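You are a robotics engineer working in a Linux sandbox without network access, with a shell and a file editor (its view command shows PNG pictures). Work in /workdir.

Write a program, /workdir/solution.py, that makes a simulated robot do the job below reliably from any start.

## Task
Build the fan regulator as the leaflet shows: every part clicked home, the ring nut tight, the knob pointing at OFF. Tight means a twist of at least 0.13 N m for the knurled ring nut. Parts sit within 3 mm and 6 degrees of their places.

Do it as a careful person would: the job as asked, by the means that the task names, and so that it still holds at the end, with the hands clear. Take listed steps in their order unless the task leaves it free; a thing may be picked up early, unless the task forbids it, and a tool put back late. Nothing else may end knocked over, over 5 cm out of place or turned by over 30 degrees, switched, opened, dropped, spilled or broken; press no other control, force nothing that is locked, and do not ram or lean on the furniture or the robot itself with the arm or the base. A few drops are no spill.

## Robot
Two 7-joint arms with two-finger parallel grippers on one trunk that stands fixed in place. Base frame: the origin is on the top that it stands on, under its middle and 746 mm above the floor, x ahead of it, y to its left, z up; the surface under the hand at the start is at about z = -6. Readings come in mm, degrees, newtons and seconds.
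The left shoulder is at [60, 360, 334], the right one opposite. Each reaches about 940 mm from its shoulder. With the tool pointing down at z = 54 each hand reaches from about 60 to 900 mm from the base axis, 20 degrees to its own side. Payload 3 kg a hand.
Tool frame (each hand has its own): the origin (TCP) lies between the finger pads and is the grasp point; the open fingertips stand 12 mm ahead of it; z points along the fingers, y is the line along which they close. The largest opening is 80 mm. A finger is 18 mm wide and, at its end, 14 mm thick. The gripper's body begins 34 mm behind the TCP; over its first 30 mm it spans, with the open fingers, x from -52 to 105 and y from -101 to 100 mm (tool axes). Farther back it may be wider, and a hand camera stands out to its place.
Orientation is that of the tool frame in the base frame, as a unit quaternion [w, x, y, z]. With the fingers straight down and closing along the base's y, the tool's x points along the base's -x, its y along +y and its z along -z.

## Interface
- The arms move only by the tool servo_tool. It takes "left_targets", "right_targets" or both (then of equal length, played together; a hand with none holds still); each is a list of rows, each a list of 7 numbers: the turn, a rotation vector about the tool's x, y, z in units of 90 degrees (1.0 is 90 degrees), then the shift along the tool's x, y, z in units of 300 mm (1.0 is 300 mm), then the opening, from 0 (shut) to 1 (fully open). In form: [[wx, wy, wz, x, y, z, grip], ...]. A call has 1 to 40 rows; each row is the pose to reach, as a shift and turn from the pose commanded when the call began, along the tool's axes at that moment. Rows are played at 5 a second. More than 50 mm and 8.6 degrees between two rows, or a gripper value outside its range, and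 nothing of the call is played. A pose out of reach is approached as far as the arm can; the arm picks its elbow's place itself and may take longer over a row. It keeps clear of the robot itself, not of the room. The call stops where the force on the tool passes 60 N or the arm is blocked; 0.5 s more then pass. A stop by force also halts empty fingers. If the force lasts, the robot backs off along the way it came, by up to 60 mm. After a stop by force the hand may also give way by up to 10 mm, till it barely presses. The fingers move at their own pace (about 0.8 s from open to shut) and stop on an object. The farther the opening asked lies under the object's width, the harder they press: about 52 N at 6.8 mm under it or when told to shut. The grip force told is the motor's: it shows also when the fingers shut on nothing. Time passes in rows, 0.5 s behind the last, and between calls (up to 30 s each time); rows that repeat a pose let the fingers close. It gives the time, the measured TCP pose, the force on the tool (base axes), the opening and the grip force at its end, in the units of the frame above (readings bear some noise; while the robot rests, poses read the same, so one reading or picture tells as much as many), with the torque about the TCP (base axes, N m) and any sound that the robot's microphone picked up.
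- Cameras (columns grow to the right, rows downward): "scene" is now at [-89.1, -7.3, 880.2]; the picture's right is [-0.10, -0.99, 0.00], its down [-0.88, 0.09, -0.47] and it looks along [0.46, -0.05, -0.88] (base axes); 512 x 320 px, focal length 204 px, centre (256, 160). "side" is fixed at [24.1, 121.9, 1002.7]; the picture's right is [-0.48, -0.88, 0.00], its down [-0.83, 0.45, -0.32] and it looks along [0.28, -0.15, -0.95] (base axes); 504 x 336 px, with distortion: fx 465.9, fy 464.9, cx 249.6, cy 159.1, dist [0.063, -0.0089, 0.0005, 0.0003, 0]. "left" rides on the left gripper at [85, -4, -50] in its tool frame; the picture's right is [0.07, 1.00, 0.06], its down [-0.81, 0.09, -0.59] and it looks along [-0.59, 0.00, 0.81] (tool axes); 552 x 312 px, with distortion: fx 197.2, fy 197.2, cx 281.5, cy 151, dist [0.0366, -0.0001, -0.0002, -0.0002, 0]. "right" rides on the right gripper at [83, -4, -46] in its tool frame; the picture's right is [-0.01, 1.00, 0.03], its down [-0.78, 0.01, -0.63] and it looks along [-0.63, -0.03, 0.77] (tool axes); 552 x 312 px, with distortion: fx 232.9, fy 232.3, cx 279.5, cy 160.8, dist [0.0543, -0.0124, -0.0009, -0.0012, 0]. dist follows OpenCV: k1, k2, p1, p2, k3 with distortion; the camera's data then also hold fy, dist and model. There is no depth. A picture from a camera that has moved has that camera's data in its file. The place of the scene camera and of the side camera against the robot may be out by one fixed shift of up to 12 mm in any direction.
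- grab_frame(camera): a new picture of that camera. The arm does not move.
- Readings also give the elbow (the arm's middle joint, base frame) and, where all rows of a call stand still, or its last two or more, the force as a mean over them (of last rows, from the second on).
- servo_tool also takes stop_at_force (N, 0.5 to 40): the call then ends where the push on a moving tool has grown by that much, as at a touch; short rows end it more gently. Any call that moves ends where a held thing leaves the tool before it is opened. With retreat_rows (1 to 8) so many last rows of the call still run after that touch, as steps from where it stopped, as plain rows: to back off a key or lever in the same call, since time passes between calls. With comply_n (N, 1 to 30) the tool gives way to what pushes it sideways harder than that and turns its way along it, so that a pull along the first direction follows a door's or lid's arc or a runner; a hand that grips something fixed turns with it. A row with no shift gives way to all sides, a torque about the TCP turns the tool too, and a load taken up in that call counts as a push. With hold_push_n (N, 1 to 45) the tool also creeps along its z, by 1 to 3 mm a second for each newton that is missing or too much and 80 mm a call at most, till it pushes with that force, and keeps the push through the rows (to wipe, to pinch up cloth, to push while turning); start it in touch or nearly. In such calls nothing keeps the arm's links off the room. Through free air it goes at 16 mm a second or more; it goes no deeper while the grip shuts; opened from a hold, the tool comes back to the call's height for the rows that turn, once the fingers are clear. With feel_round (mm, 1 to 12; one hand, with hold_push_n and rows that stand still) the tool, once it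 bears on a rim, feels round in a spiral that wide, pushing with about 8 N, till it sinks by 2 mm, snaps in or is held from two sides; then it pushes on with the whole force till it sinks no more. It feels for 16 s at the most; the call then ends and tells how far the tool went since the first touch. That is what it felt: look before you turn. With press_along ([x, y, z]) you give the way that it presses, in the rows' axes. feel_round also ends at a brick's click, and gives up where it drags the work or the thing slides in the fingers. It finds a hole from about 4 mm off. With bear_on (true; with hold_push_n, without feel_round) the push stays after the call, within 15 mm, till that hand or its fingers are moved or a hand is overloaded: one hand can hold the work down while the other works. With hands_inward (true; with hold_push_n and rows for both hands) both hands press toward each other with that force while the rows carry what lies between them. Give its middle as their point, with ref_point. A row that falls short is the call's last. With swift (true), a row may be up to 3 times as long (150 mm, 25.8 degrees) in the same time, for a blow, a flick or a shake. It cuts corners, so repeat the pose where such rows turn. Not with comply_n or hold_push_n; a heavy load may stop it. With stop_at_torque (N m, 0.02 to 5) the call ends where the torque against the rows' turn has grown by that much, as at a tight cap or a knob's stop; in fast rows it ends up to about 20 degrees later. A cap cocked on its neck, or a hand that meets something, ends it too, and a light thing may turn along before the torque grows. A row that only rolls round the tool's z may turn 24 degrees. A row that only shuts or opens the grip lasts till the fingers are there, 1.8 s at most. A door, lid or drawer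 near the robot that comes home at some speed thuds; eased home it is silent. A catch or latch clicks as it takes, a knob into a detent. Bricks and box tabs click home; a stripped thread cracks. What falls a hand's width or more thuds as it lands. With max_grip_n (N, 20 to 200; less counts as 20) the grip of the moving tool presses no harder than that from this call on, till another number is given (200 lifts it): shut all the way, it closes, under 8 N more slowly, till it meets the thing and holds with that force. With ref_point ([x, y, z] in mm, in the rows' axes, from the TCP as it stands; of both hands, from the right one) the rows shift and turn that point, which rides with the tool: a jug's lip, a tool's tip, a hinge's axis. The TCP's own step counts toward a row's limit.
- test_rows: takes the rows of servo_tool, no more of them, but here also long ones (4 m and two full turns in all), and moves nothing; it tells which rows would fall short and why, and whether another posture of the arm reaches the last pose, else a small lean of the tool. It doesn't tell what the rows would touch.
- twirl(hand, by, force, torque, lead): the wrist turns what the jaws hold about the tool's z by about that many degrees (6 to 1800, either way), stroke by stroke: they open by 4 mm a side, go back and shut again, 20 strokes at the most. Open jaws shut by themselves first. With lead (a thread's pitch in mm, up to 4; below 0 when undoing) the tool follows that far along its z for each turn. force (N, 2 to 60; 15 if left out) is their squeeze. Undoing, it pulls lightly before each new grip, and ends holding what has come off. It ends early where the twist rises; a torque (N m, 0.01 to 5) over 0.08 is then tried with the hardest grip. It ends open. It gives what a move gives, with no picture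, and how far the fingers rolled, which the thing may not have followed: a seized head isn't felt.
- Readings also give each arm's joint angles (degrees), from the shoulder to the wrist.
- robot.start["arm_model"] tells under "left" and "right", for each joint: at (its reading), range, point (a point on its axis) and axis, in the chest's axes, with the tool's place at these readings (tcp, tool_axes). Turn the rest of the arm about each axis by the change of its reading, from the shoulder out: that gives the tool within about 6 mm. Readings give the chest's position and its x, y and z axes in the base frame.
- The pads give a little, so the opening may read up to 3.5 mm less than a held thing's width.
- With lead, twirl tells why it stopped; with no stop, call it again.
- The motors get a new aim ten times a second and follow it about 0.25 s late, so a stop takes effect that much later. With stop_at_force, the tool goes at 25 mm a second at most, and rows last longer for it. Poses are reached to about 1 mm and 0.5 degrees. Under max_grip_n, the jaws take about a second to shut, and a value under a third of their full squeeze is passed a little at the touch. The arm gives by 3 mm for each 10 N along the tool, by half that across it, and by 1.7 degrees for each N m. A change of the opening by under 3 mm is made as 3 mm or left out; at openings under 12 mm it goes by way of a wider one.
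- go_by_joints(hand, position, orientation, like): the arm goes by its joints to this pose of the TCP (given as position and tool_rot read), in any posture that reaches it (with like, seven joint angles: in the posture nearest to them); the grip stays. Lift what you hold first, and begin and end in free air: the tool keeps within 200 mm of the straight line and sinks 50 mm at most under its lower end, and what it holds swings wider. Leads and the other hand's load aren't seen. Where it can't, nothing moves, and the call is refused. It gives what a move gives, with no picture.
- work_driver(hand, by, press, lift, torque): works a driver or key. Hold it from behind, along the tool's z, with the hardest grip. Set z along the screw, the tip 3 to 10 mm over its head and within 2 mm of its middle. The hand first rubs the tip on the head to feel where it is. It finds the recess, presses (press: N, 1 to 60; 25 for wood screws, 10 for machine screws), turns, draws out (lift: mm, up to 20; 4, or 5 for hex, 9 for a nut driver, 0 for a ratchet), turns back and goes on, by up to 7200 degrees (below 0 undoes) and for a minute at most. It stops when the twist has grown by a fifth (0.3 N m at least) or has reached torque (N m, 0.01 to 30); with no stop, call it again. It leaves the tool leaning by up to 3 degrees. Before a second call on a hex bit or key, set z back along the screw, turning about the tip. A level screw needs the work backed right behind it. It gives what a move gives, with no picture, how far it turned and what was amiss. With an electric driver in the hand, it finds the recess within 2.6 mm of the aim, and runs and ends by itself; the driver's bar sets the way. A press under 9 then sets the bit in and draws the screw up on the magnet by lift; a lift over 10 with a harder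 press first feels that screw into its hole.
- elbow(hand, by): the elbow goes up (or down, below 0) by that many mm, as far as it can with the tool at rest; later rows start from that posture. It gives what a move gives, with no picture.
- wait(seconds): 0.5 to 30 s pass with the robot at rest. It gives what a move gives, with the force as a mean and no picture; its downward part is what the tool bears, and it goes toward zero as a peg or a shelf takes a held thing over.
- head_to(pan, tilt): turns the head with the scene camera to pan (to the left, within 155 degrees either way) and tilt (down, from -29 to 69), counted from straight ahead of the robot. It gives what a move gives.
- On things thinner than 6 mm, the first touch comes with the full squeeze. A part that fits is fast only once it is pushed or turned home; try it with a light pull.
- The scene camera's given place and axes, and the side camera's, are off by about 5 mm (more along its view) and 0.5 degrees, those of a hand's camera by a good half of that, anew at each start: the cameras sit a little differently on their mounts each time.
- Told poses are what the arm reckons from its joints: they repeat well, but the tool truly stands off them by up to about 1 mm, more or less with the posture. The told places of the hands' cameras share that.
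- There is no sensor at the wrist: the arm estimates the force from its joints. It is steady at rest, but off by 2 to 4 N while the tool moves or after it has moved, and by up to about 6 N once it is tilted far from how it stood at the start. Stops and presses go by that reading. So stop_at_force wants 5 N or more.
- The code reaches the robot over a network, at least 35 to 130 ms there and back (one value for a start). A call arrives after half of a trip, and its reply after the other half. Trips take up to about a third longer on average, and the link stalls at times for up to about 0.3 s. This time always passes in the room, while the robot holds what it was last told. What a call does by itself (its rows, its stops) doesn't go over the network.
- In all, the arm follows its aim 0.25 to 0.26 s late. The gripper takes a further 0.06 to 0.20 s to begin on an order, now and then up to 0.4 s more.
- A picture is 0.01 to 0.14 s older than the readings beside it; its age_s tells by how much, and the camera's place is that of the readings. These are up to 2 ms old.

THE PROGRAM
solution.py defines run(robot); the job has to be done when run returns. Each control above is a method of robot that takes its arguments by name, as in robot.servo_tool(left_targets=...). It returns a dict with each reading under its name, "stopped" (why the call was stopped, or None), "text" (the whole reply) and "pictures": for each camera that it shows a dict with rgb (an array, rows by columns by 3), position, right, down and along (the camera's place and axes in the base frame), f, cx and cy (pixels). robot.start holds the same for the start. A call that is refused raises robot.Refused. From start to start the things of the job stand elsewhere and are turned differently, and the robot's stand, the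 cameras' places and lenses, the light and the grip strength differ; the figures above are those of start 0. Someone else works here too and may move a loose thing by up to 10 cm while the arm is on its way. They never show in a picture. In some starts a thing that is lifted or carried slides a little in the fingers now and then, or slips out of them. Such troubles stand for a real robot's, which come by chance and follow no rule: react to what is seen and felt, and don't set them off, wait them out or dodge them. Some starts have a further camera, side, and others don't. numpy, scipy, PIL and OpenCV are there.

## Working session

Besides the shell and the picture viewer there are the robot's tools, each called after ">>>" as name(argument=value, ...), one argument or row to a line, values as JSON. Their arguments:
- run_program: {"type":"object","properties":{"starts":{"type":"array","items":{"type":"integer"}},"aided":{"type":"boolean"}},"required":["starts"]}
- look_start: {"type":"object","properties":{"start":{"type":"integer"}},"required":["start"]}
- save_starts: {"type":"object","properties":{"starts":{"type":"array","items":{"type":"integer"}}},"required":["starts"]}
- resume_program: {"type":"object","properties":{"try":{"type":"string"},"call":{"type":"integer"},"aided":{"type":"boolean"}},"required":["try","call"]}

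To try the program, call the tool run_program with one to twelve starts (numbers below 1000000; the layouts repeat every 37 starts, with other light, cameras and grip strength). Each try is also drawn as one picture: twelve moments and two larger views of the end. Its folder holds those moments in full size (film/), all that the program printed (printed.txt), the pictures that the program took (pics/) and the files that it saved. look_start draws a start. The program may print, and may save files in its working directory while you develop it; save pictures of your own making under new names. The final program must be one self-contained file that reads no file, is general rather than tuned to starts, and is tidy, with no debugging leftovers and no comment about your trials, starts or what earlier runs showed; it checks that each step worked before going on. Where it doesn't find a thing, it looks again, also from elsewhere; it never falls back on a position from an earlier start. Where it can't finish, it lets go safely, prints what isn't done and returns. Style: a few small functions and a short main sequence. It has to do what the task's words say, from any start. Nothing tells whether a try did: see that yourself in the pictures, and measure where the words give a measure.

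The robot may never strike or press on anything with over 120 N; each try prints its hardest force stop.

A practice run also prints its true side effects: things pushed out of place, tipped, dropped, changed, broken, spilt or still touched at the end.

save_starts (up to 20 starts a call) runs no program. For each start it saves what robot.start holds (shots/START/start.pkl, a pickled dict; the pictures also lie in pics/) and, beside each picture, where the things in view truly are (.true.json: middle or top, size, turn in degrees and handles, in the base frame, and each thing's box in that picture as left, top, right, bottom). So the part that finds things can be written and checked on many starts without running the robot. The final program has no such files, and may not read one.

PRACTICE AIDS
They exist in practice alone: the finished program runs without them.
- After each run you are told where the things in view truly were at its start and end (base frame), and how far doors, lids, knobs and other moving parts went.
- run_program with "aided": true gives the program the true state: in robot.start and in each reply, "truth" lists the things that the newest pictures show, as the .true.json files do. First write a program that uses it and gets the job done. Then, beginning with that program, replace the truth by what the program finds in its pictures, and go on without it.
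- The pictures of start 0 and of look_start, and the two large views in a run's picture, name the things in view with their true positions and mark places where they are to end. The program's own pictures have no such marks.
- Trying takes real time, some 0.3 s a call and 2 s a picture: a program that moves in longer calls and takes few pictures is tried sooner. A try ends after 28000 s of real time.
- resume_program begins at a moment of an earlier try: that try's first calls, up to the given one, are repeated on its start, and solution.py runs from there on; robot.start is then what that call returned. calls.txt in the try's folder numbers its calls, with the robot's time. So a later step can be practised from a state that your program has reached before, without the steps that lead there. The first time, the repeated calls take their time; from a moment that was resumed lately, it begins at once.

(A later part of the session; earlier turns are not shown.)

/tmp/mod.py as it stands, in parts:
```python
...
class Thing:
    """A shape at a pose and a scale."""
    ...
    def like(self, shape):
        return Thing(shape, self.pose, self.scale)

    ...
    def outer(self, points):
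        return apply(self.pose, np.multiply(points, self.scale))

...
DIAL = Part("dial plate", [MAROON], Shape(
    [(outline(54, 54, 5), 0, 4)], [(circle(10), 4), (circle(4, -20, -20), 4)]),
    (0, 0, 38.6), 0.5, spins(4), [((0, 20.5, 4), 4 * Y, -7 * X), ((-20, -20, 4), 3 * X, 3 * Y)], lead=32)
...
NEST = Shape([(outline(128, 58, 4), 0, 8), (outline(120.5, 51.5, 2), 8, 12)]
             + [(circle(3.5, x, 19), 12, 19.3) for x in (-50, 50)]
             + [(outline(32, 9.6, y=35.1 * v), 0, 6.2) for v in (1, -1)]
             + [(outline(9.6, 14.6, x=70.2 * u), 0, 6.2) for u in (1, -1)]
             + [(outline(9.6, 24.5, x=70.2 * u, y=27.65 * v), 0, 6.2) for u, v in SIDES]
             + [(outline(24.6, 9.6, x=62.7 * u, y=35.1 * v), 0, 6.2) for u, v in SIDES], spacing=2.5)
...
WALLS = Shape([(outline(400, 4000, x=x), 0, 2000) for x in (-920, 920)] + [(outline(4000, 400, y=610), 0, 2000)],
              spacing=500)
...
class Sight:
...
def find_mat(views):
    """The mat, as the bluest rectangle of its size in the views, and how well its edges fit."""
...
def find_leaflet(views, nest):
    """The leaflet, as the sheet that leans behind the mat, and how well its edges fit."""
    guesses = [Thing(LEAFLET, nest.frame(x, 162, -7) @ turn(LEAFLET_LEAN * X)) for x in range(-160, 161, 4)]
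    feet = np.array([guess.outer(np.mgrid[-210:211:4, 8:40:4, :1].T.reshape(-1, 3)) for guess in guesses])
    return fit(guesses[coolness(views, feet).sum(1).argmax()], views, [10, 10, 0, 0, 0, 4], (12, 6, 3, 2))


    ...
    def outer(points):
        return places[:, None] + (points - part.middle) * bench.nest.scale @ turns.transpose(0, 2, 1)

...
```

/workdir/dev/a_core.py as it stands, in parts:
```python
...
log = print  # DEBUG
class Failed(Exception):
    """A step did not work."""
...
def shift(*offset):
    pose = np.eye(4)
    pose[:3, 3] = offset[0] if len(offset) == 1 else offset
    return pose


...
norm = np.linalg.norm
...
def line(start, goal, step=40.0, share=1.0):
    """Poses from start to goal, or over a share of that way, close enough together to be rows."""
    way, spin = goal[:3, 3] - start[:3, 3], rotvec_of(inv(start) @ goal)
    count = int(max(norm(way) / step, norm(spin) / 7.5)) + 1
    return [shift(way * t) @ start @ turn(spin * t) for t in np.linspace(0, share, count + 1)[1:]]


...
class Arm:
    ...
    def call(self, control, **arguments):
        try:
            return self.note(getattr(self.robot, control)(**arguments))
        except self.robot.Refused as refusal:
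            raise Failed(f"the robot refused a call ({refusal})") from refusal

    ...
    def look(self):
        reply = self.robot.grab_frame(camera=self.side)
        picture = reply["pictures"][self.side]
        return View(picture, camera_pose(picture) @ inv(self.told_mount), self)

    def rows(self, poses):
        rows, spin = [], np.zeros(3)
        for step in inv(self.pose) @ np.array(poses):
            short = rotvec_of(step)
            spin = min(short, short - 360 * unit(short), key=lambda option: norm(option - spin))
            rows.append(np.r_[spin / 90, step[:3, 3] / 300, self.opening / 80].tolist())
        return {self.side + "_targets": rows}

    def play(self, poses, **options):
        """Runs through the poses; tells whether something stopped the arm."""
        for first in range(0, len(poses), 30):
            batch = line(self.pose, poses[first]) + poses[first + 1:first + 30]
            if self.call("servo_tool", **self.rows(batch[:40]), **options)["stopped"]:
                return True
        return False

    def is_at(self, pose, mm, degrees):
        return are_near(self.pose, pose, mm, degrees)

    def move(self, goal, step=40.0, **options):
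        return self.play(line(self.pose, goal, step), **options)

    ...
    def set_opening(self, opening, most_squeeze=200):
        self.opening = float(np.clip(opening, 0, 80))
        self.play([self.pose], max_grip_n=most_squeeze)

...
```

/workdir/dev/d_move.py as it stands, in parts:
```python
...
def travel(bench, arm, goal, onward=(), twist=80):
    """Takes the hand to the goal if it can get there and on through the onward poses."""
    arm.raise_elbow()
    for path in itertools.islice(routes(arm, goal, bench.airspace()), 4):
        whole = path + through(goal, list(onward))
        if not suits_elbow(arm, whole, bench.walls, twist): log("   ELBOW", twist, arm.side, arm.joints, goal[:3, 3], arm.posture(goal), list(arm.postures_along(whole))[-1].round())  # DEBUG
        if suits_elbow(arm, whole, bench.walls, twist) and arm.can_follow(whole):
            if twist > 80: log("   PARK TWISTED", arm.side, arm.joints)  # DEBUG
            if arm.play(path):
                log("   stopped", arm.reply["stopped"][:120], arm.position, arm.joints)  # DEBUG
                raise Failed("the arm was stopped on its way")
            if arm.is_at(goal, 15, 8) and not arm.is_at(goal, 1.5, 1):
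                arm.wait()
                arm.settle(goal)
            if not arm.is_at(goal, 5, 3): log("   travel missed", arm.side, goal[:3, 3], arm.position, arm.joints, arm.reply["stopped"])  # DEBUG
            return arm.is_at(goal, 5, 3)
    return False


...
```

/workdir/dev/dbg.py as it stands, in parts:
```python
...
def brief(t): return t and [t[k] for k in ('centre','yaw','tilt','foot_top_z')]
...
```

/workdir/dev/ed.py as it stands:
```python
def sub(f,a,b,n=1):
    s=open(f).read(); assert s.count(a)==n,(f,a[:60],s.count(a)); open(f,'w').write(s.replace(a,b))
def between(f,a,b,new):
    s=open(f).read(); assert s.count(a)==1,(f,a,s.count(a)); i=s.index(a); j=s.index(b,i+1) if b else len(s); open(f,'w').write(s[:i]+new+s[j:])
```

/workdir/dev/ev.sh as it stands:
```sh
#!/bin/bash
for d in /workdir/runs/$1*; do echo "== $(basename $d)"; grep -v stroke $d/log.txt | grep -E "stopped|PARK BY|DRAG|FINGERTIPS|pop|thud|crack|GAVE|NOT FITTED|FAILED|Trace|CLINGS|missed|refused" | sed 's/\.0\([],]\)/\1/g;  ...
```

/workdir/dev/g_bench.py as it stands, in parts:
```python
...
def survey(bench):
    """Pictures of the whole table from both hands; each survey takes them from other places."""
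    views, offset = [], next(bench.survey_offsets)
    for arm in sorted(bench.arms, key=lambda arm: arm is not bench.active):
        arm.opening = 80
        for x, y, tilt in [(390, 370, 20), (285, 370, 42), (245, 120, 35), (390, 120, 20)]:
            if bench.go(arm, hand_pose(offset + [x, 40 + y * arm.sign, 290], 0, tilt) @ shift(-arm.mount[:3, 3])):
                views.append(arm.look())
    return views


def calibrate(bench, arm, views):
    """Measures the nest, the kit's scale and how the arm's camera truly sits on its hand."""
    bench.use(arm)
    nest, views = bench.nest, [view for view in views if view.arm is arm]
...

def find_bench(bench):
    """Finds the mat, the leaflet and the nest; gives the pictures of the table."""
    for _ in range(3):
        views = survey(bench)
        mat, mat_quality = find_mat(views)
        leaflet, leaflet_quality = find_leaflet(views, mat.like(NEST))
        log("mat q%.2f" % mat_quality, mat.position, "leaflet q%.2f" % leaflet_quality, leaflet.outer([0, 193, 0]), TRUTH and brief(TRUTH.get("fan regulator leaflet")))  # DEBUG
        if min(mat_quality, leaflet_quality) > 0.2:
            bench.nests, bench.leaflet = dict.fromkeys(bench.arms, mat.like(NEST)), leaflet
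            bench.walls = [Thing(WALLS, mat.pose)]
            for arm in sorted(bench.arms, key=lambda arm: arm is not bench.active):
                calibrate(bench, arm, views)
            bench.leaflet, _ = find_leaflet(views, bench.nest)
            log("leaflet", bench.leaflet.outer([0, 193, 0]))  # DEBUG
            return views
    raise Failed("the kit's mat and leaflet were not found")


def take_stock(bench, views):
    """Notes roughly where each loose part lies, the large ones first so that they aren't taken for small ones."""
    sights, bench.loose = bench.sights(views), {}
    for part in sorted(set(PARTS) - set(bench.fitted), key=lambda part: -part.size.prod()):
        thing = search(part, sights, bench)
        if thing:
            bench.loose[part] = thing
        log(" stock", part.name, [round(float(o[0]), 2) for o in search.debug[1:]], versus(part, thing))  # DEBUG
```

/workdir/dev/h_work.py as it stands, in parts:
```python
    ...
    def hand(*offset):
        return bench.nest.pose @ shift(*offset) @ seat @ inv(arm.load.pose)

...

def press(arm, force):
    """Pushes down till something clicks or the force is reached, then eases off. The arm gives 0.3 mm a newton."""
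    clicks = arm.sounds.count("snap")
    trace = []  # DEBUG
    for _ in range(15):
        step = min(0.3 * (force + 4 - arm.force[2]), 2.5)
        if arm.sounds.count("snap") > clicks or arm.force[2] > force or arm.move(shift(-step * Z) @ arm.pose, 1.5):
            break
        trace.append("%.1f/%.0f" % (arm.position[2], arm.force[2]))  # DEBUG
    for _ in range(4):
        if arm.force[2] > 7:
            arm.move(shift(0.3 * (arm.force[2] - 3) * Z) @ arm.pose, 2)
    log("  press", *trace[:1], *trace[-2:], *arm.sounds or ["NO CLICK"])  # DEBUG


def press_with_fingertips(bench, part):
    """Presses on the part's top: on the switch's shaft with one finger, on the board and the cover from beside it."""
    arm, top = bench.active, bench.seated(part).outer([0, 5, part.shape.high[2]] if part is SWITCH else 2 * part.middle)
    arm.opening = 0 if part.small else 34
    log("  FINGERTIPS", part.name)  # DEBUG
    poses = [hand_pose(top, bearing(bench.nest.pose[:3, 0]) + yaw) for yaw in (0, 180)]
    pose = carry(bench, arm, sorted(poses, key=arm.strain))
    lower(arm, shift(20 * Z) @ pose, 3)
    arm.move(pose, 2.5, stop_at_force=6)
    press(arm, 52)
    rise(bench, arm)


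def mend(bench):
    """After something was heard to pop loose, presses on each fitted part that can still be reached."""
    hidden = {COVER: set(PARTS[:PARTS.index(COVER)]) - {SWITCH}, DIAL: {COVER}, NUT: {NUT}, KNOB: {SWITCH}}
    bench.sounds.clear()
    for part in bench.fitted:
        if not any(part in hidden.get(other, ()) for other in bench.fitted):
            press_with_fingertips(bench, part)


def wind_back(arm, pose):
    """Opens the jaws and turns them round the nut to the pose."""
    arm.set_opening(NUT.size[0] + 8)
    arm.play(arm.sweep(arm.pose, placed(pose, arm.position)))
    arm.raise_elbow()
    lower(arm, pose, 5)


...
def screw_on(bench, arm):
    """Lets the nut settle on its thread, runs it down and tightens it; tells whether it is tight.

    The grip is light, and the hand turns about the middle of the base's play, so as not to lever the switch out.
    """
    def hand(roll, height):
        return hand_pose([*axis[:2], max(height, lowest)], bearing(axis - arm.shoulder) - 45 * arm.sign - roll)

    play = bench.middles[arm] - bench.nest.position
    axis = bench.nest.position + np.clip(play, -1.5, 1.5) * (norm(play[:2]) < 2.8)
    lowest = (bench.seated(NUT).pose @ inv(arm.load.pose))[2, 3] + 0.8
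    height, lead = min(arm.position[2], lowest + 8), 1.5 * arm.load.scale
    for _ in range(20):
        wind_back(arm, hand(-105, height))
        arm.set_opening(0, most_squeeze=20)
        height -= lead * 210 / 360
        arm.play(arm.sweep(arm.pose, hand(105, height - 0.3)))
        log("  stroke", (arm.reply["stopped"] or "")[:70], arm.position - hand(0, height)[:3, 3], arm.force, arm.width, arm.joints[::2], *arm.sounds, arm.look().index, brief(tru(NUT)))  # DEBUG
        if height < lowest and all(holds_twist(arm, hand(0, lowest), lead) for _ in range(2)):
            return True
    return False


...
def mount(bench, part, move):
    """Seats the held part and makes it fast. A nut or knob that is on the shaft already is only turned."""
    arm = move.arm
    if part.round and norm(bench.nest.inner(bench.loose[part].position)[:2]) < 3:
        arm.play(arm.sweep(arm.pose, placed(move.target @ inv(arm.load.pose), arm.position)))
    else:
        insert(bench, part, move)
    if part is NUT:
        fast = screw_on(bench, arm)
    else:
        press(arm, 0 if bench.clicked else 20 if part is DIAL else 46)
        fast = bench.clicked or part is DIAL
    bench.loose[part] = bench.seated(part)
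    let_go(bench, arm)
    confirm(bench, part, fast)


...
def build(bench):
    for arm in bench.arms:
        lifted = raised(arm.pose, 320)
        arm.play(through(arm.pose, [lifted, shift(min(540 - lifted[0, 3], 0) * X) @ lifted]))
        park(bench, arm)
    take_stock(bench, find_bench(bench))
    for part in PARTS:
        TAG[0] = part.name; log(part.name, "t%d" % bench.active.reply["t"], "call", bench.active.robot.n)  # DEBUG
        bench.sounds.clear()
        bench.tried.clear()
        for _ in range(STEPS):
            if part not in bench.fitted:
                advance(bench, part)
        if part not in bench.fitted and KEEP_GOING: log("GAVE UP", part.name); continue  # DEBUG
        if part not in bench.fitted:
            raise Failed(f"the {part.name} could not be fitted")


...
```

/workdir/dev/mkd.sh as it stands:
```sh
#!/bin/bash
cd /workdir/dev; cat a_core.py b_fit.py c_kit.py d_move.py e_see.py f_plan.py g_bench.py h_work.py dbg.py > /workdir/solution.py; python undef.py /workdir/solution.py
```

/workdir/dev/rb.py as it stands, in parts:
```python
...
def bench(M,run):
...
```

```bash
cd /workdir/dev; cat > e57.py <<'E'
from ed import *
between('a_core.py','    def play(self, poses','    def is_at','''    def play(self, poses, **options):
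        """Runs through the poses; tells what stopped the arm, if anything did."""
        for first in range(0, len(poses), 30):
            batch = line(self.pose, poses[first]) + poses[first + 1:first + 30]
            if stop := self.call("servo_tool", **self.rows(batch[:40]), **options)["stopped"]:
                return stop
        return None

''')
sub('d_move.py','''            if arm.play(path):
                log("   stopped", arm.reply["stopped"][:120], arm.position, arm.joints)  # DEBUG
                raise Failed("the arm was stopped on its way")
''','''            stop = arm.play(path)
            if stop: log("   stopped", stop[:120], arm.position, arm.joints)  # DEBUG
            if stop and "near the other arm" not in stop:
                raise Failed("the part slipped out" if "left the tool" in stop else "the arm was stopped on its way")
''')
between('g_bench.py','def find_bench','def take_stock','''def measure_bench(bench, views):
    """Finds the mat and the leaflet in the views, then measures the nest from close by."""
    mat, mat_quality = find_mat(views)
    leaflet, leaflet_quality = find_leaflet(views, mat.like(NEST))
    log("mat q%.2f" % mat_quality, mat.position, "leaflet q%.2f" % leaflet_quality, leaflet.outer([0, 193, 0]), TRUTH and brief(TRUTH.get("fan regulator leaflet")))  # DEBUG
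    if min(mat_quality, leaflet_quality) < 0.2:
        raise Failed("the kit's mat and leaflet were not found")
    bench.nests, bench.leaflet = dict.fromkeys(bench.arms, mat.like(NEST)), leaflet
    bench.walls = [Thing(WALLS, mat.pose)]
    for arm in sorted(bench.arms, key=lambda arm: arm is not bench.active):
        calibrate(bench, arm, views)
    bench.leaflet, _ = find_leaflet(views, bench.nest)
    log("leaflet", bench.leaflet.outer([0, 193, 0]))  # DEBUG


''')
open('g_bench.py','a').write('''

def find_kit(bench):
    """Finds the nest and the parts round it, looking again from elsewhere if need be."""
    for _ in range(4):
        try:
            views = survey(bench)
            measure_bench(bench, views)
            return take_stock(bench, views)
        except Failed as failure:
            print(f"Looking again: {failure}.")
    raise Failed("the kit was not found")
''')
sub('g_bench.py','''                views.append(arm.look())
    return views


def calibrate''','''                views.append(arm.look())
    if not views:
        raise Failed("no hand got to look at the table")
    return views


def calibrate''')
sub('h_work.py','    take_stock(bench, find_bench(bench))\n','    find_kit(bench)\n')
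between('h_work.py','def press(arm, force)','        trace.append','''def press(bench, part, force):
    """Pushes down till the part clicks or the force is reached, then eases off. The arm gives 0.3 mm a newton."""
    arm, force = bench.active, 20 if part is DIAL else force
    trace = []  # DEBUG
    for _ in range(15):
        step = min(0.3 * (force + 4 - norm(arm.force)), 2.5)
        if bench.clicked or norm(arm.force) > force or arm.move(shift(-step * Z) @ arm.pose, 1.5):
            break
''')
sub('h_work.py','press(arm, 52)','press(bench, part, 55)')
sub('h_work.py','press(arm, 0 if bench.clicked else 20 if part is DIAL else 46)','press(bench, part, 51)')
sub('h_work.py','''    bench.sounds.clear()
    for part in bench.fitted:
        if not any(part in hidden.get(other, ()) for other in bench.fitted):
''','''    for part in bench.fitted:
        if not any(part in hidden.get(other, ()) for other in bench.fitted):
            bench.sounds.clear()
''')
sub('h_work.py','''    for _ in range(20):
        wind_back(arm, hand(-105, height))
''','''    wind_back(arm, hand(-15, height))
    arm.set_opening(0, most_squeeze=20)  # A grip across the others draws the base to the hand's axis.
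    for _ in range(20):
        wind_back(arm, hand(-105, height))
''')
E
python e57.py; ./mkd.sh; grep -h "  press" /workdir/runs/05[135]*/log.txt | awk '{print $(NF-1), $NF}' | sed 's/.*\///' | sort -n | uniq -c | tail -32 | tr '\n' ';'; grep -B3 "NO CLICK" /workdir/runs/05[135]*/log.txt | grep -E "press" | grep -vE "/(2[0-9]) NO" | cut -c14-120
```

```text
unused __getattr__
unused os
     10 24 snap;      3 25 snap;      4 26 snap;      3 27 snap;      2 28 snap;      4 29 snap;      1 30 snap;      1 31 snap;      1 32 snap;      4 33 snap;      5 34 snap;      4 35 snap;      2 36 snap;      7 37 snap;      5 38 snap;      5 39 snap;      2 40 snap;      8 41 snap;      6 42 snap;      2 43 snap;      3 44 snap;      2 45 snap;      2 46 snap;      2 47 snap;      1 48 snap;      2 50 snap;      1 52 snap;      3 53 snap;      1 54 snap;      1 55 snap;      1 56 snap;      1 57 snap;/051_start1002/log.txt:  press 82.0/4 81.4/40 81.4/50 NO CLICK
/051_start1002/log.txt:  press 60.6/6 60.2/43 60.2/52 NO CLICK
/051_start1011/log.txt:  press 39.8/6 39.4/45 39.3/51 NO CLICK
/051_start1011/log.txt:  press 85.8/4 84.9/48 84.7/53 NO CLICK
/053_start1011/log.txt:  press 70.7/6 68.0/38 67.9/46 NO CLICK
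/055_start1016/log.txt:  press 39.2/6 38.9/45 38.8/50 NO CLICK
/055_start1016/log.txt:  press 79.2/4 78.5/49 78.4/53 NO CLICK
```

```bash
cd /workdir/runs; for f in 04[5-9]*/log.txt 05[135]*/log.txt; do awk -v f=${f:0:14} '/^[a-z].* t[0-9]+ call/{p=$1" "$2} /FINGERTIPS/{ft=1} /^  press/{ if(!ft && p!~/dial/){n=split($0,a,"/"); v=a[n]+0; if(v>=43) print f,p,$0}; ft=0}' $f; done
```

```text
045_start25/lo knob t7867   press 64.2/2 60.4/42 59.7/48 NO CLICK
045_start25/lo knob t7867   press 62.8/7 59.7/45 59.7/52 NO CLICK
045_start25/lo knob t7867   press 62.8/5 60.2/44 59.9/50 NO CLICK
045_start25/lo knob t7867   press 62.5/7 61.3/44 59.8/47 NO CLICK
045_start25/lo knob t7867   press 63.5/10 61.3/44 59.8/47 NO CLICK
045_start25/lo knob t7867   press 66.5/2 62.4/45 62.2/49 NO CLICK
045_start25/lo knob t7867   press 62.6/7 60.2/41 59.7/46 NO CLICK
045_start25/lo knob t7867   press 62.9/7 60.8/42 59.6/46 NO CLICK
045_start25/lo knob t7867   press 62.7/7 61.9/43 60.7/52 NO CLICK
045_start25/lo knob t7867   press 63.3/6 62.9/40 62.5/46 NO CLICK
045_start25/lo knob t7867   press 62.8/7 60.6/42 59.8/46 NO CLICK
045_start25/lo knob t7867   press 62.7/10 60.5/44 59.8/48 NO CLICK
045_start30/lo circuit board   press 35.3/7 34.9/37 33.7/43 snap
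045_start32/lo circuit board   press 33.9/6 33.5/39 31.7/45 snap
045_start34/lo rotary switch   press 45.5/5 45.1/41 44.4/46 snap
045_start36/lo cover t1096   press 40.4/5 40.5/38 39.6/44 snap
045_start36/lo knob t1660   press 70.6/5 70.1/38 68.6/43 snap
045_start37/lo cover t1102   press 41.7/7 41.4/38 40.3/44 snap
046_start62/lo circuit board   press 37.5/8 36.6/39 35.5/43 snap
051_start1002/ large capacitor   press 42.5/8 42.1/40 40.3/43 snap
051_start1010/ cover t1083   press 47.4/6 47.2/38 46.2/43 snap
051_start1010/ knob t1501   press 77.2/9 76.5/40 74.8/44 snap
051_start1013/ rotary switch   press 43.7/6 43.1/44 42.3/47 snap
051_start1013/ large capacitor   press 40.1/4 39.4/45 38.3/50 snap
053_start1011/ rotary switch   press 42.0/6 41.4/39 40.3/46 snap
053_start1011/ knob t1537   press 70.7/6 68.0/38 67.9/46 NO CLICK
055_start1016/ circuit board   press 33.0/7 32.4/41 31.3/46 snap
055_start1016/ rotary switch   press 39.2/6 38.9/45 38.8/50 NO CLICK
055_start1016/ rotary switch   press 38.5/5 37.8/43 37.0/47 snap
055_start1020/ large capacitor   press 42.7/8 42.2/43 41.0/45 snap
055_start1026/ large capacitor   press 41.1/5 40.0/40 39.2/44 snap
055_start1027/ circuit board   press 36.6/4 36.4/40 35.3/44 snap
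```

```bash
cd /workdir/dev; cat > e58.py <<'E'
from ed import *
between('h_work.py','def press(bench, part, force)','        trace.append','''def press(bench, part):
    """Pushes down till the part clicks or the push is firm, then eases off. The arm gives 0.3 mm a newton."""
    arm, firm = bench.active, 20 if part is DIAL else 54
    trace = []  # DEBUG
    for _ in range(16):
        step = min(0.3 * (firm + 4 - arm.force[2]), 2.5)
        if bench.clicked or arm.force[2] > firm or arm.move(shift(-step * Z) @ arm.pose, 1.5):
            break
''')
sub('h_work.py','press(bench, part, 55)','press(bench, part)')
sub('h_work.py','press(bench, part, 51)','press(bench, part)')
E
python e58.py; ./mkd.sh
```

```text
unused __getattr__
unused os
```

>>> run_program(
  starts=[1019,1017,1026,6,1028,1029,1030,1031,1032,1033,1034,1035],
)

```text
start 1019: the program ran to its end; ended at 1559 s after 924 calls; force stops 0; side effects: none; picture: runs/056_start1019/film.png
truly, at the start (base frame, mm): dial plate middle [405.0, -137.0, 23.0], turned -178.0 degrees; circuit board middle [336.0, 365.0, 24.0], turned 122.0 degrees; rotary switch middle [253.0, 138.0, 22.0], turned 87.0 degrees; large capacitor middle [351.0, 462.0, 15.0], turned -89.0 degrees; medium capacitor middle [337.0, 27.0, 14.0], turned 64.0 degrees; small capacitor middle [415.0, 250.0, 13.0], turned 19.0 degrees; ceramic resistor middle [466.0, -178.0, 13.0], turned -3.0 degrees; terminal block middle [197.0, -20.0, 8.0], turned 171.0 degrees; regulator cover middle [405.0, 122.0, 26.0], turned -89.0 degrees; knurled ring nut middle [233.0, -130.0, 13.0], turned 20.0 degrees; regulator knob middle [168.0, 50.0, 6.0], turned -170.0 degrees; fan regulator leaflet middle [558.0, 104.0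, 129.0], turned -84.0 degrees; yellow link lead middle [352.0, -386.0, -1.0]; yellow link plug middle [305.0, -379.0, 2.0], turned 124.0 degrees; regulator base middle [323.0, 142.0, 19.0], turned -83.0 degrees; regulator kit board middle [313.0, 141.0, 9.0], turned -83.0 degrees
truly, at the end (base frame, mm): dial plate middle [323.0, 142.0, 50.0], turned -83.0 degrees; circuit board middle [323.0, 142.0, 24.0], turned -83.0 degrees; rotary switch middle [323.0, 142.0, 48.0], turned -83.0 degrees; large capacitor middle [320.0, 169.0, 32.0], turned -83.0 degrees; medium capacitor middle [318.0, 187.0, 31.0], turned -84.0 degrees; small capacitor middle [326.0, 119.0, 30.0], turned 98.0 degrees; ceramic resistor middle [327.0, 106.0, 31.0], turned -83.0 degrees; terminal block middle [329.0, 93.0, 31.0], turned 97.0 degrees; regulator cover middle [323.0, 142.0, 34.0], turned -83.0 degrees; knurled ring nut middle [323.0, 142.0, 56.0], turned -118.0 degrees; regulator knob middle [323.0, 142.0, 70.0], turned -83.0 degrees

start 1017: the program ran to its end; ended at 810 s after 466 calls; force stops 0; side effects: none; picture: runs/056_start1017/film.png
truly, at the start (base frame, mm): dial plate middle [372.0, -157.0, 22.0], turned 165.0 degrees; circuit board middle [458.0, 314.0, 23.0], turned 89.0 degrees; rotary switch middle [397.0, 345.0, 21.0], turned -51.0 degrees; large capacitor middle [513.0, 368.0, 14.0], turned 147.0 degrees; medium capacitor middle [338.0, 163.0, 13.0], turned 75.0 degrees; small capacitor middle [461.0, 80.0, 12.0], turned -108.0 degrees; ceramic resistor middle [228.0, -71.0, 13.0], turned -3.0 degrees; terminal block middle [306.0, 184.0, 13.0], turned -137.0 degrees; regulator cover middle [368.0, -19.0, 25.0], turned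 79.0 degrees; knurled ring nut middle [162.0, -205.0, 1.0], turned 96.0 degrees; regulator knob middle [222.0, -26.0, 17.0], turned 42.0 degrees; fan regulator leaflet middle [618.0, 58.0, 130.0], turned -100.0 degrees; regulator base middle [380.0, 122.0, 18.0], turned -102.0 degrees; regulator kit board middle [371.0, 124.0, 8.0], turned -102.0 degrees; yellow link lead middle [413.0, 610.0, -1.0]
truly, at the end (base frame, mm): dial plate middle [372.0, -157.0, 22.0], turned 165.0 degrees; circuit board middle [359.0, 283.0, 11.0], turned -150.0 degrees; rotary switch middle [397.0, 345.0, 21.0], turned -51.0 degrees; large capacitor middle [513.0, 368.0, 14.0], turned 148.0 degrees; medium capacitor middle [279.0, 90.0, 13.0], turned 73.0 degrees; small capacitor middle [461.0, 80.0, 12.0], turned -108.0 degrees; ceramic resistor middle [228.0, -71.0, 13.0], turned -3.0 degrees; terminal block middle [306.0, 184.0, 13.0], turned -137.0 degrees; regulator cover middle [368.0, -19.0, 25.0], turned 79.0 degrees; knurled ring nut middle [162.0, -205.0, 1.0], turned 96.0 degrees; regulator knob middle [222.0, -26.0, 17.0], turned 42.0 degrees
Looking again: the part slipped out.
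Looking again: the circuit board is not where it seemed to be.
Looking again: the hand holds 0 mm instead of 46 mm.
Stopped: the circuit board could not be fitted. Not fitted: circuit board, rotary switch, small capacitor, medium capacitor, large capacitor, terminal block, ceramic resistor, cover, dial plate, ring nut, knob

start 1026: the program ran to its end; ended at 2074 s after 1277 calls; force stops 1, the hardest at 62 N; side effects: none; picture: runs/056_start1026/film.png
truly, at the start (base frame, mm): dial plate middle [409.0, -103.0, 21.0], turned -158.0 degrees; circuit board middle [384.0, 363.0, 22.0], turned -85.0 degrees; rotary switch middle [264.0, 519.0, 9.0], turned 92.0 degrees; large capacitor middle [248.0, 417.0, 13.0], turned 7.0 degrees; medium capacitor middle [285.0, 380.0, 12.0], turned 160.0 degrees; small capacitor middle [329.0, 253.0, 11.0], turned 179.0 degrees; ceramic resistor middle [237.0, 2.0, 12.0], turned -155.0 degrees; terminal block middle [250.0, 167.0, 12.0], turned -47.0 degrees; regulator cover middle [374.0, -4.0, 24.0], turned 80.0 degrees; knurled ring nut middle [278.0, -124.0, 11.0], turned -154.0 degrees; regulator knob middle [193.0, 120.0, 5.0], turned -11.0 degrees; fan regulator leaflet middle [599.0, 198.0, 129.0], turned -91.0 degrees; regulator base middle [354.0, 162.0, 17.0], turned -88.0 degrees; regulator kit board middle [345.0, 162.0, 8.0], turned -88.0 degrees; yellow link lead middle [267.0, 686.0, -2.0]; yellow link plug middle [177.0, 645.0, 1.0], turned 95.0 degrees
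truly, at the end (base frame, mm): dial plate middle [355.0, 163.0, 46.0], turned -89.0 degrees; circuit board middle [355.0, 163.0, 22.0], turned -88.0 degrees; rotary switch middle [355.0, 163.0, 45.0], turned -89.0 degrees; large capacitor middle [354.0, 189.0, 30.0], turned -88.0 degrees; medium capacitor middle [354.0, 206.0, 29.0], turned -88.0 degrees; small capacitor middle [356.0, 141.0, 28.0], turned 93.0 degrees; ceramic resistor middle [357.0, 129.0, 29.0], turned 92.0 degrees; terminal block middle [357.0, 116.0, 29.0], turned -88.0 degrees; regulator cover middle [355.0, 163.0, 32.0], turned -88.0 degrees; knurled ring nut middle [355.0, 163.0, 52.0], turned -32.0 degrees; regulator knob middle [355.0, 163.0, 66.0], turned -88.0 degrees
Looking again: the rotary switch is not where it seemed to be.
Looking again: the part slipped out.

start 6: the program ran to its end; ended at 1663 s after 1050 calls; force stops 0; side effects: none; picture: runs/056_start6/film.png
truly, at the start (base frame, mm): dial plate middle [362.0, -90.0, 19.0], turned -165.0 degrees; circuit board middle [347.0, 386.0, 20.0], turned -72.0 degrees; rotary switch middle [238.0, 340.0, 18.0], turned 46.0 degrees; large capacitor middle [351.0, 501.0, 11.0], turned 39.0 degrees; medium capacitor middle [373.0, 270.0, 10.0], turned 173.0 degrees; small capacitor middle [378.0, 303.0, 9.0], turned -112.0 degrees; ceramic resistor middle [192.0, 11.0, 10.0], turned 173.0 degrees; regulator cover middle [361.0, 60.0, 22.0], turned 4.0 degrees; knurled ring nut middle [177.0, -98.0, -2.0], turned -88.0 degrees; regulator knob middle [149.0, 36.0, 3.0], turned 165.0 degrees; fan regulator leaflet middle [557.0, 176.0, 127.0], turned -91.0 degrees; regulator base middle [309.0,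 181.0, 15.0], turned -89.0 degrees
truly, at the end (base frame, mm): dial plate middle [310.0, 184.0, 44.0], turned -88.0 degrees; circuit board middle [310.0, 183.0, 20.0], turned -89.0 degrees; rotary switch middle [310.0, 183.0, 43.0], turned -89.0 degrees; large capacitor middle [310.0, 208.0, 28.0], turned -89.0 degrees; medium capacitor middle [309.0, 225.0, 27.0], turned -89.0 degrees; small capacitor middle [311.0, 160.0, 26.0], turned -89.0 degrees; ceramic resistor middle [311.0, 149.0, 26.0], turned -89.0 degrees; regulator cover middle [310.0, 183.0, 29.0], turned -89.0 degrees; knurled ring nut middle [310.0, 183.0, 50.0], turned -68.0 degrees; regulator knob middle [310.0, 183.0, 63.0], turned -86.0 degrees

start 1028: the program ran to its end; ended at 1527 s after 881 calls; force stops 0; side effects: none; picture: runs/056_start1028/film.png
truly, at the start (base frame, mm): dial plate middle [374.0, -209.0, 19.0], turned -160.0 degrees; circuit board middle [334.0, 269.0, 20.0], turned 82.0 degrees; rotary switch middle [210.0, -96.0, 18.0], turned -81.0 degrees; large capacitor middle [301.0, 359.0, 11.0], turned -87.0 degrees; medium capacitor middle [385.0, 70.0, 10.0], turned -66.0 degrees; small capacitor middle [389.0, 288.0, 9.0], turned 163.0 degrees; ceramic resistor middle [310.0, -170.0, 10.0], turned -148.0 degrees; terminal block middle [146.0, 22.0, -1.0], turned 115.0 degrees; regulator cover middle [363.0, -77.0, 22.0], turned 53.0 degrees; knurled ring nut middle [269.0, -300.0, -2.0], turned -105.0 degrees; regulator knob middle [173.0, -148.0, 3.0], turned 124.0 degrees; fan regulator leaflet middle [555.0, 107.0, 127.0], turned -88.0 degrees; regulator base middle [306.0, 63.0, 15.0], turned -87.0 degrees; regulator kit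 board middle [296.0, 62.0, 6.0], turned -87.0 degrees; yellow link lead middle [251.0, -463.0, -4.0]; yellow link plug middle [182.0, -508.0, -1.0], turned 82.0 degrees
truly, at the end (base frame, mm): dial plate middle [306.0, 62.0, 46.0], turned -86.0 degrees; circuit board middle [306.0, 62.0, 20.0], turned -86.0 degrees; rotary switch middle [306.0, 62.0, 44.0], turned 94.0 degrees; large capacitor middle [304.0, 89.0, 29.0], turned -86.0 degrees; medium capacitor middle [303.0, 106.0, 28.0], turned -86.0 degrees; small capacitor middle [308.0, 39.0, 27.0], turned -86.0 degrees; ceramic resistor middle [309.0, 27.0, 27.0], turned 95.0 degrees; terminal block middle [309.0, 14.0, 27.0], turned -86.0 degrees; regulator cover middle [306.0, 62.0, 30.0], turned -86.0 degrees; knurled ring nut middle [306.0, 62.0, 52.0], turned -6.0 degrees; regulator knob middle [306.0, 62.0, 66.0], turned -87.0 degrees

start 1029: the program ran to its end; ended at 1634 s after 992 calls; force stops 0; side effects: none; picture: runs/056_start1029/film.png
truly, at the start (base frame, mm): dial plate middle [433.0, -216.0, 20.0], turned -12.0 degrees; circuit board middle [337.0, 246.0, 21.0], turned -76.0 degrees; rotary switch middle [202.0, 286.0, 19.0], turned 101.0 degrees; large capacitor middle [168.0, 273.0, 12.0], turned 173.0 degrees; medium capacitor middle [400.0, 24.0, 11.0], turned -27.0 degrees; small capacitor middle [381.0, 79.0, 11.0], turned -176.0 degrees; ceramic resistor middle [258.0, -197.0, 11.0], turned -150.0 degrees; terminal block middle [472.0, -253.0, 11.0], turned 52.0 degrees; regulator cover middle [405.0, -126.0, 23.0], turned -162.0 degrees; knurled ring nut middle [325.0, -290.0, 10.0], turned -74.0 degrees; regulator knob middle [200.0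, -56.0, 9.0], turned -60.0 degrees; fan regulator leaflet middle [600.0, -15.0, 128.0], turned -79.0 degrees; regulator base middle [335.0, 36.0, 16.0], turned -80.0 degrees; regulator kit board middle [326.0, 34.0, 7.0], turned -80.0 degrees
truly, at the end (base frame, mm): dial plate middle [336.0, 35.0, 45.0], turned -80.0 degrees; circuit board middle [336.0, 35.0, 21.0], turned -80.0 degrees; rotary switch middle [336.0, 35.0, 44.0], turned 100.0 degrees; large capacitor middle [332.0, 60.0, 29.0], turned 100.0 degrees; medium capacitor middle [328.0, 77.0, 28.0], turned -80.0 degrees; small capacitor middle [340.0, 13.0, 27.0], turned -78.0 degrees; ceramic resistor middle [342.0, 2.0, 28.0], turned 100.0 degrees; terminal block middle [345.0, -11.0, 28.0], turned -79.0 degrees; regulator cover middle [336.0, 35.0, 31.0], turned -79.0 degrees; knurled ring nut middle [336.0, 35.0, 51.0], turned 84.0 degrees; regulator knob middle [336.0, 35.0, 65.0], turned -78.0 degrees
Looking again: the hand holds 0 mm instead of 17 mm.

start 1030: the program ran to its end; ended at 1421 s after 851 calls; force stops 0; side effects: none; picture: runs/056_start1030/film.png
truly, at the start (base frame, mm): dial plate middle [461.0, -278.0, 20.0], turned -173.0 degrees; circuit board middle [334.0, 189.0, 21.0], turned 108.0 degrees; rotary switch middle [235.0, -89.0, 19.0], turned -79.0 degrees; large capacitor middle [214.0, 65.0, 12.0], turned 93.0 degrees; medium capacitor middle [253.0, 139.0, 11.0], turned 151.0 degrees; small capacitor middle [407.0, 134.0, 10.0], turned -95.0 degrees; ceramic resistor middle [479.0, -330.0, 10.0], turned -30.0 degrees; terminal block middle [378.0, -283.0, 11.0], turned 41.0 degrees; regulator cover middle [438.0, -171.0,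 23.0], turned 101.0 degrees; knurled ring nut middle [297.0, -329.0, 10.0], turned 89.0 degrees; regulator knob middle [301.0, -153.0, 15.0], turned -83.0 degrees; fan regulator leaflet middle [578.0, 81.0, 127.0], turned -78.0 degrees; regulator base middle [342.0, -23.0, 16.0], turned -76.0 degrees; yellow link lead middle [370.0, -513.0, -4.0]; regulator kit board middle [333.0, -25.0, 6.0], turned -76.0 degrees; yellow link plug middle [288.0, -538.0, -1.0], turned 117.0 degrees
truly, at the end (base frame, mm): dial plate middle [343.0, -23.0, 46.0], turned -77.0 degrees; circuit board middle [343.0, -23.0, 21.0], turned -76.0 degrees; rotary switch middle [343.0, -23.0, 44.0], turned -76.0 degrees; large capacitor middle [336.0, 2.0, 29.0], turned -76.0 degrees; medium capacitor middle [332.0, 19.0, 28.0], turned -77.0 degrees; small capacitor middle [348.0, -46.0, 27.0], turned -76.0 degrees; ceramic resistor middle [351.0, -57.0, 28.0], turned -76.0 degrees; terminal block middle [354.0, -70.0, 28.0], turned -76.0 degrees; regulator cover middle [343.0, -23.0, 31.0], turned -76.0 degrees; regulator knob middle [343.0, -23.0, 66.0], turned -77.0 degrees

start 1031: the program ran to its end; ended at 1641 s after 976 calls; force stops 0; side effects: none; picture: runs/056_start1031/film.png
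truly, at the start (base frame, mm): dial plate middle [317.0, -359.0, 22.0], turned -172.0 degrees; circuit board middle [418.0, 117.0, 22.0], turned -88.0 degrees; rotary switch middle [348.0, 221.0, 21.0], turned -37.0 degrees; large capacitor middle [273.0, 156.0, 14.0], turned -163.0 degrees; medium capacitor middle [183.0, -223.0, 13.0], turned -39.0 degrees; small capacitor middle [375.0, 28.0, 12.0], turned 46.0 degrees; ceramic resistor middle [178.0, -172.0, 12.0], turned 173.0 degrees; terminal block middle [389.0, -98.0, 13.0], turned 166.0 degrees; regulator cover middle [326.0, -241.0, 25.0], turned 50.0 degrees; knurled ring nut middle [222.0, -342.0, 12.0], turned 92.0 degrees; regulator knob middle [166.0, -103.0, 5.0], turned -100.0 degrees; fan regulator leaflet middle [560.0, -159.0, 129.0], turned -100.0 degrees; regulator base middle [330.0, -77.0, 18.0], turned -103.0 degrees; regulator kit board middle [321.0, -75.0, 8.0], turned -103.0 degrees; yellow link lead middle [130.0, -571.0, -2.0]; yellow link plug middle [63.0, -607.0, 1.0], turned 88.0 degrees
truly, at the end (base frame, mm): dial plate middle [330.0, -78.0, 48.0], turned -103.0 degrees; circuit board middle [331.0, -78.0, 23.0], turned -103.0 degrees; rotary switch middle [331.0, -78.0, 46.0], turned -103.0 degrees; large capacitor middle [336.0, -53.0, 31.0], turned -103.0 degrees; medium capacitor middle [340.0, -36.0, 30.0], turned -104.0 degrees; small capacitor middle [326.0, -101.0, 29.0], turned 77.0 degrees; ceramic resistor middle [323.0, -112.0, 29.0], turned -103.0 degrees; terminal block middle [320.0, -125.0, 29.0], turned -103.0 degrees; regulator cover middle [331.0, -78.0, 32.0], turned -103.0 degrees; knurled ring nut middle [331.0, -78.0, 54.0], turned 127.0 degrees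; regulator knob middle [331.0, -78.0, 68.0], turned -104.0 degrees

start 1032: the program ran to its end; ended at 1711 s after 1035 calls; force stops 0; side effects: none; picture: runs/056_start1032/film.png
truly, at the start (base frame, mm): dial plate middle [375.0, -261.0, 19.0], turned 154.0 degrees; circuit board middle [398.0, 207.0, 20.0], turned -103.0 degrees; rotary switch middle [212.0, -192.0, 18.0], turned 137.0 degrees; large capacitor middle [267.0, 120.0, 12.0], turned -157.0 degrees; medium capacitor middle [473.0, 35.0, 0.0], turned -89.0 degrees; small capacitor middle [400.0, 101.0, 10.0], turned 87.0 degrees; ceramic resistor middle [188.0, -6.0, -1.0], turned 35.0 degrees; terminal block middle [429.0, -261.0, 11.0], turned -128.0 degrees; regulator cover middle [434.0, -74.0, 22.0], turned -71.0 degrees; knurled ring nut middle [234.0, -386.0, -2.0], turned 79.0 degrees; regulator knob middle [193.0, -89.0, 3.0], turned -91.0 degrees; fan regulator leaflet middle [586.0, -2.0, 127.0], turned -94.0 degrees; regulator base middle [342.0, 5.0, 16.0], turned -94.0 degrees; regulator kit board middle [333.0, 6.0, 6.0], turned -94.0 degrees; yellow link lead middle [208.0, -454.0, -3.0]
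truly, at the end (base frame, mm): dial plate middle [343.0, 5.0, 45.0], turned -94.0 degrees; circuit board middle [343.0, 5.0, 20.0], turned -94.0 degrees; rotary switch middle [343.0, 5.0, 43.0], turned 86.0 degrees; large capacitor middle [345.0, 30.0, 28.0], turned -94.0 degrees; medium capacitor middle [346.0, 47.0, 27.0], turned 86.0 degrees; small capacitor middle [342.0, -17.0, 27.0], turned 88.0 degrees; ceramic resistor middle [341.0, -29.0, 27.0], turned -94.0 degrees; terminal block middle [340.0, -42.0, 27.0], turned -94.0 degrees; regulator cover middle [343.0, 5.0, 30.0], turned -94.0 degrees; knurled ring nut middle [343.0, 5.0, 51.0], turned 136.0 degrees; regulator knob middle [343.0, 5.0, 64.0], turned -93.0 degrees
Looking again: the small capacitor is not where it seemed to be.

start 1033: the program ran to its end; ended at 1558 s after 974 calls; force stops 0; side effects: none; picture: runs/056_start1033/film.png
truly, at the start (base frame, mm): dial plate middle [402.0, -171.0, 24.0], turned -180.0 degrees; circuit board middle [419.0, 306.0, 25.0], turned -94.0 degrees; rotary switch middle [278.0, 149.0, 23.0], turned -62.0 degrees; large capacitor middle [454.0, 389.0, 16.0], turned -17.0 degrees; medium capacitor middle [337.0, 241.0, 15.0], turned -20.0 degrees; small capacitor middle [309.0, 342.0, 14.0], turned -118.0 degrees; ceramic resistor middle [201.0, 16.0, 4.0], turned -120.0 degrees; terminal block middle [445.0, -215.0, 15.0], turned -110.0 degrees; regulator cover middle [310.0, -97.0, 27.0], turned 165.0 degrees; knurled ring nut middle [247.0, -178.0, 14.0], turned 74.0 degrees; regulator knob middle [264.0, 57.0, 19.0], turned -174.0 degrees; fan regulator leaflet middle [613.0, 34.0, 132.0], turned -94.0 degrees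; regulator base middle [370.0, 103.0, 20.0], turned -93.0 degrees; regulator kit board middle [360.0, 103.0, 11.0], turned -93.0 degrees; yellow link lead middle [395.0, 636.0, 1.0]
truly, at the end (base frame, mm): dial plate middle [369.0, 102.0, 49.0], turned -95.0 degrees; circuit board middle [370.0, 102.0, 25.0], turned -93.0 degrees; rotary switch middle [370.0, 102.0, 48.0], turned 88.0 degrees; large capacitor middle [371.0, 127.0, 33.0], turned 87.0 degrees; medium capacitor middle [372.0, 144.0, 32.0], turned 86.0 degrees; small capacitor middle [369.0, 80.0, 31.0], turned 85.0 degrees; ceramic resistor middle [368.0, 68.0, 31.0], turned -93.0 degrees; terminal block middle [368.0, 55.0, 31.0], turned 85.0 degrees; regulator cover middle [370.0, 102.0, 34.0], turned -93.0 degrees; knurled ring nut middle [370.0, 102.0, 55.0], turned -48.0 degrees; regulator knob middle [370.0, 102.0, 68.0], turned -93.0 degrees
Looking again: the part slipped out.

start 1034: the program ran to its end; ended at 1696 s after 1007 calls; force stops 0; side effects: none; picture: runs/056_start1034/film.png
truly, at the start (base frame, mm): dial plate middle [383.0, -288.0, 18.0], turned -7.0 degrees; circuit board middle [424.0, 195.0, 19.0], turned 73.0 degrees; rotary switch middle [215.0, 46.0, 6.0], turned 174.0 degrees; large capacitor middle [534.0, 238.0, -2.0], turned -149.0 degrees; medium capacitor middle [358.0, 130.0, 9.0], turned 33.0 degrees; small capacitor middle [398.0, 108.0, 8.0], turned 132.0 degrees; ceramic resistor middle [290.0, -11.0, 8.0], turned 0.0 degrees; terminal block middle [477.0, -361.0, -3.0], turned 137.0 degrees; regulator cover middle [400.0, -114.0, 21.0], turned 11.0 degrees; knurled ring nut middle [178.0, -259.0, -4.0], turned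 -23.0 degrees; regulator knob middle [206.0, -45.0, 1.0], turned 55.0 degrees; fan regulator leaflet middle [599.0, -78.0, 125.0], turned -97.0 degrees; regulator base middle [364.0, -8.0, 14.0], turned -96.0 degrees; regulator kit board middle [354.0, -7.0, 4.0], turned -96.0 degrees
truly, at the end (base frame, mm): dial plate middle [365.0, -8.0, 44.0], turned -96.0 degrees; circuit board middle [365.0, -8.0, 19.0], turned -96.0 degrees; rotary switch middle [365.0, -8.0, 43.0], turned 84.0 degrees; large capacitor middle [367.0, 18.0, 27.0], turned 84.0 degrees; medium capacitor middle [369.0, 35.0, 26.0], turned 84.0 degrees; small capacitor middle [362.0, -32.0, 25.0], turned -96.0 degrees; ceramic resistor middle [361.0, -44.0, 26.0], turned 84.0 degrees; terminal block middle [360.0, -57.0, 26.0], turned 84.0 degrees; regulator cover middle [365.0, -8.0, 29.0], turned -96.0 degrees; knurled ring nut middle [365.0, -8.0, 50.0], turned -11.0 degrees; regulator knob middle [365.0, -8.0, 64.0], turned -97.0 degrees

start 1035: the program ran to its end; ended at 2181 s after 1350 calls; force stops 0; side effects: none; picture: runs/056_start1035/film.png
truly, at the start (base frame, mm): dial plate middle [417.0, -243.0, 17.0], turned -172.0 degrees; circuit board middle [367.0, 246.0, 18.0], turned 83.0 degrees; rotary switch middle [246.0, 288.0, 16.0], turned 1.0 degrees; large capacitor middle [267.0, 363.0, 10.0], turned 97.0 degrees; medium capacitor middle [411.0, 115.0, 9.0], turned 94.0 degrees; small capacitor middle [467.0, 197.0, -4.0], turned 25.0 degrees; ceramic resistor middle [206.0, -131.0, -4.0], turned -147.0 degrees; terminal block middle [409.0, -334.0, -3.0], turned -178.0 degrees; regulator cover middle [386.0, -142.0, 21.0], turned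 142.0 degrees; knurled ring nut middle [234.0, -267.0, 2.0], turned 91.0 degrees; regulator knob middle [266.0, -16.0, 13.0], turned 140.0 degrees; fan regulator leaflet middle [601.0, 14.0, 125.0], turned -87.0 degrees; yellow link lead middle [352.0, -499.0, -6.0]; yellow link plug middle [273.0, -490.0, -3.0], turned 95.0 degrees; yellow link plug middle [276.0, -522.0, -3.0], turned 95.0 degrees; regulator base middle [346.0, 28.0, 14.0], turned -85.0 degrees
truly, at the end (base frame, mm): dial plate middle [347.0, 28.0, 44.0], turned -84.0 degrees; circuit board middle [347.0, 28.0, 19.0], turned -85.0 degrees; rotary switch middle [347.0, 28.0, 43.0], turned -85.0 degrees; large capacitor middle [344.0, 54.0, 27.0], turned 95.0 degrees; medium capacitor middle [343.0, 72.0, 26.0], turned 95.0 degrees; small capacitor middle [349.0, 4.0, 25.0], turned 95.0 degrees; ceramic resistor middle [350.0, -8.0, 25.0], turned 96.0 degrees; regulator cover middle [347.0, 28.0, 29.0], turned -85.0 degrees; knurled ring nut middle [347.0, 28.0, 50.0], turned 49.0 degrees; regulator knob middle [347.0, 28.0, 64.0], turned -85.0 degrees
Looking again: the part slipped out.
Looking again: the part can't be carried there.
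Looking again: the knob is not where it seemed to be.
```

```bash
cd /workdir/dev; ./ev.sh 056; grep -l leant /workdir/runs/056*/spy.txt
```

```text
== 056_start1017
 stopped stopped in row 21 (left hand): the held thing left the tool[410.4 169.7 76.7] [-11.8 11.7 35. 155.1 -24.3 16.3 -4.6]
 FAILED the part slipped out t196 call 107
 DRAG left [43.47 11.65 0. ] [0.11 -0.05 -5.37] [0. 2.3 2.1] 37
 DRAG left [43.47 11.65 0. ] [-0. 0.29 -4.1 ] [-0.6 1.8 2. ] 42
 DRAG left [43.47 11.65 0. ] [0.19 0.36 -4.86] [-0.9 0.8 2.2] 47
 DRAG right [43.47 11.65 0. ] [0.03 0.03 -5.05] [-0.7 0.5 0.4] 52
 DRAG left [43.47 11.65 0. ] [0.05 0.34 -5.21] [-0.8 1.2 2. ] 57
 DRAG left [43.47 11.65 0. ] [-1.22 -0.53 -5.3 ] [-2.1 0.8 1.3] 62
 DRAG left [43.47 11.65 0. ] [-0.07 0.17 -5.04] [-0.9 -0.2 1.5] 67
 FAILED the circuit board is not where it seemed to be t643 call 365
 FAILED the hand holds 0 mm instead of 46 mm t797 call 458
== 056_start1019
== 056_start1026
 FAILED the rotary switch is not where it seemed to be t296 call 176
 stopped stopped in row 16 (right hand): the held thing left the tool[288.2 113.1 120.9] [60.7 15.8 -0.3 135.3 77.9 32.2 -37. ]
 FAILED the part slipped out t675 call 395
 twirl 22.0 t rose to the torque asked for [0.34 0.07 0.31] [-0.8 0.2 -0.6] -17.8 pop snap pop snap pop snap 177 None
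 twirl 22.0 t rose to the torque asked for [0.44 0.07 -0.79] [-0.4 -1.1 -1.1] -15.3 pop snap pop snap pop snap 178 None
 inspect 179 q0.62/0.62 [-0.1 -0. 0.7] [-0.1 0.3 -1.4] pop snap pop snap pop snap @[354.6 161.8 51.6] tilt 0
 FINGERTIPS rotary switch
 FINGERTIPS dial plate
== 056_start1028
== 056_start1029
 FAILED the hand holds 0 mm instead of 17 mm t387 call 244
== 056_start1030
== 056_start1031
== 056_start1032
 FAILED the small capacitor is not where it seemed to be t339 call 217
== 056_start1033
 stopped stopped in row 10 (left hand): the held thing left the tool[342. 287.2 116.2] [14.1 2.7 -14.8 154.6 34. 62. -24.9]
 FAILED the part slipped out t335 call 216 thud
 touch [0.2 -0.4 -0.1] [1.2 -1.2 0.7] thud snap 60 @[369.1 81. 30.8] tilt 0
 press thud snap
 inspect 61 q0.67/0.67 [0.1 0.3 -0.2] [0.5 0.8 -1.3] thud snap @[368.6 80.8 30.6] tilt 1
 twirl 2.0 t rose to the torque asked for [-0.14 0.01 0.31] [1.7 -0.5 0.1] -3.0 pop snap pop snap pop snap pop 148 None
 twirl 8.0 t rose to the torque asked for [-0.24 -0.39 0.41] [1.4 -0.9 0.8] -0.3 pop snap pop snap pop snap pop 149 None
 inspect 150 q0.62/0.62 [-0.3 0.1 2.3] [-0.7 0.2 0.3] pop snap pop snap pop snap pop @[369.3 102.1 56.5] tilt 1
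 FINGERTIPS rotary switch
 FINGERTIPS dial plate
== 056_start1034
 NOT FITTED UNSEATED
== 056_start1035
 stopped stopped in row 9 (right hand): the held thing left the tool[326.2 136. 75.9] [58.2 26.9 3.4 124.3 -3.6 28.5 8.8]
 FAILED the part slipped out t371 call 235
 FAILED the part can't be carried there t1263 call 780
 FAILED the knob is not where it seemed to be t2043 call 1241
== 056_start6
 PARK BY JOINTS right [279.3 -61.9 70. ] [110.3 13.2 -47.5 158.5 38.7 15.7 56.1]
 twirl 80.0 [0.19 -0.06 -0.5 ] [-1.6 1.5 -0.9] -11.1 pop snap 138 None
 twirl 8.0 t rose to the torque asked for [0.39 0.74 -0.2 ] [0.2 0.5 0.8] 1.2 pop snap 140 None
 twirl 19.0 t rose to the torque asked for [0.39 0.34 0.1 ] [-0.7 1.1 0.4] 2.3 pop snap 141 None
 inspect 142 q0.57/0.57 [-0.2 -0. 1. ] [-0.1 0.1 2.5] pop snap @[308.8 181.9 49.7] tilt 0
 FINGERTIPS rotary switch
 FINGERTIPS dial plate
```

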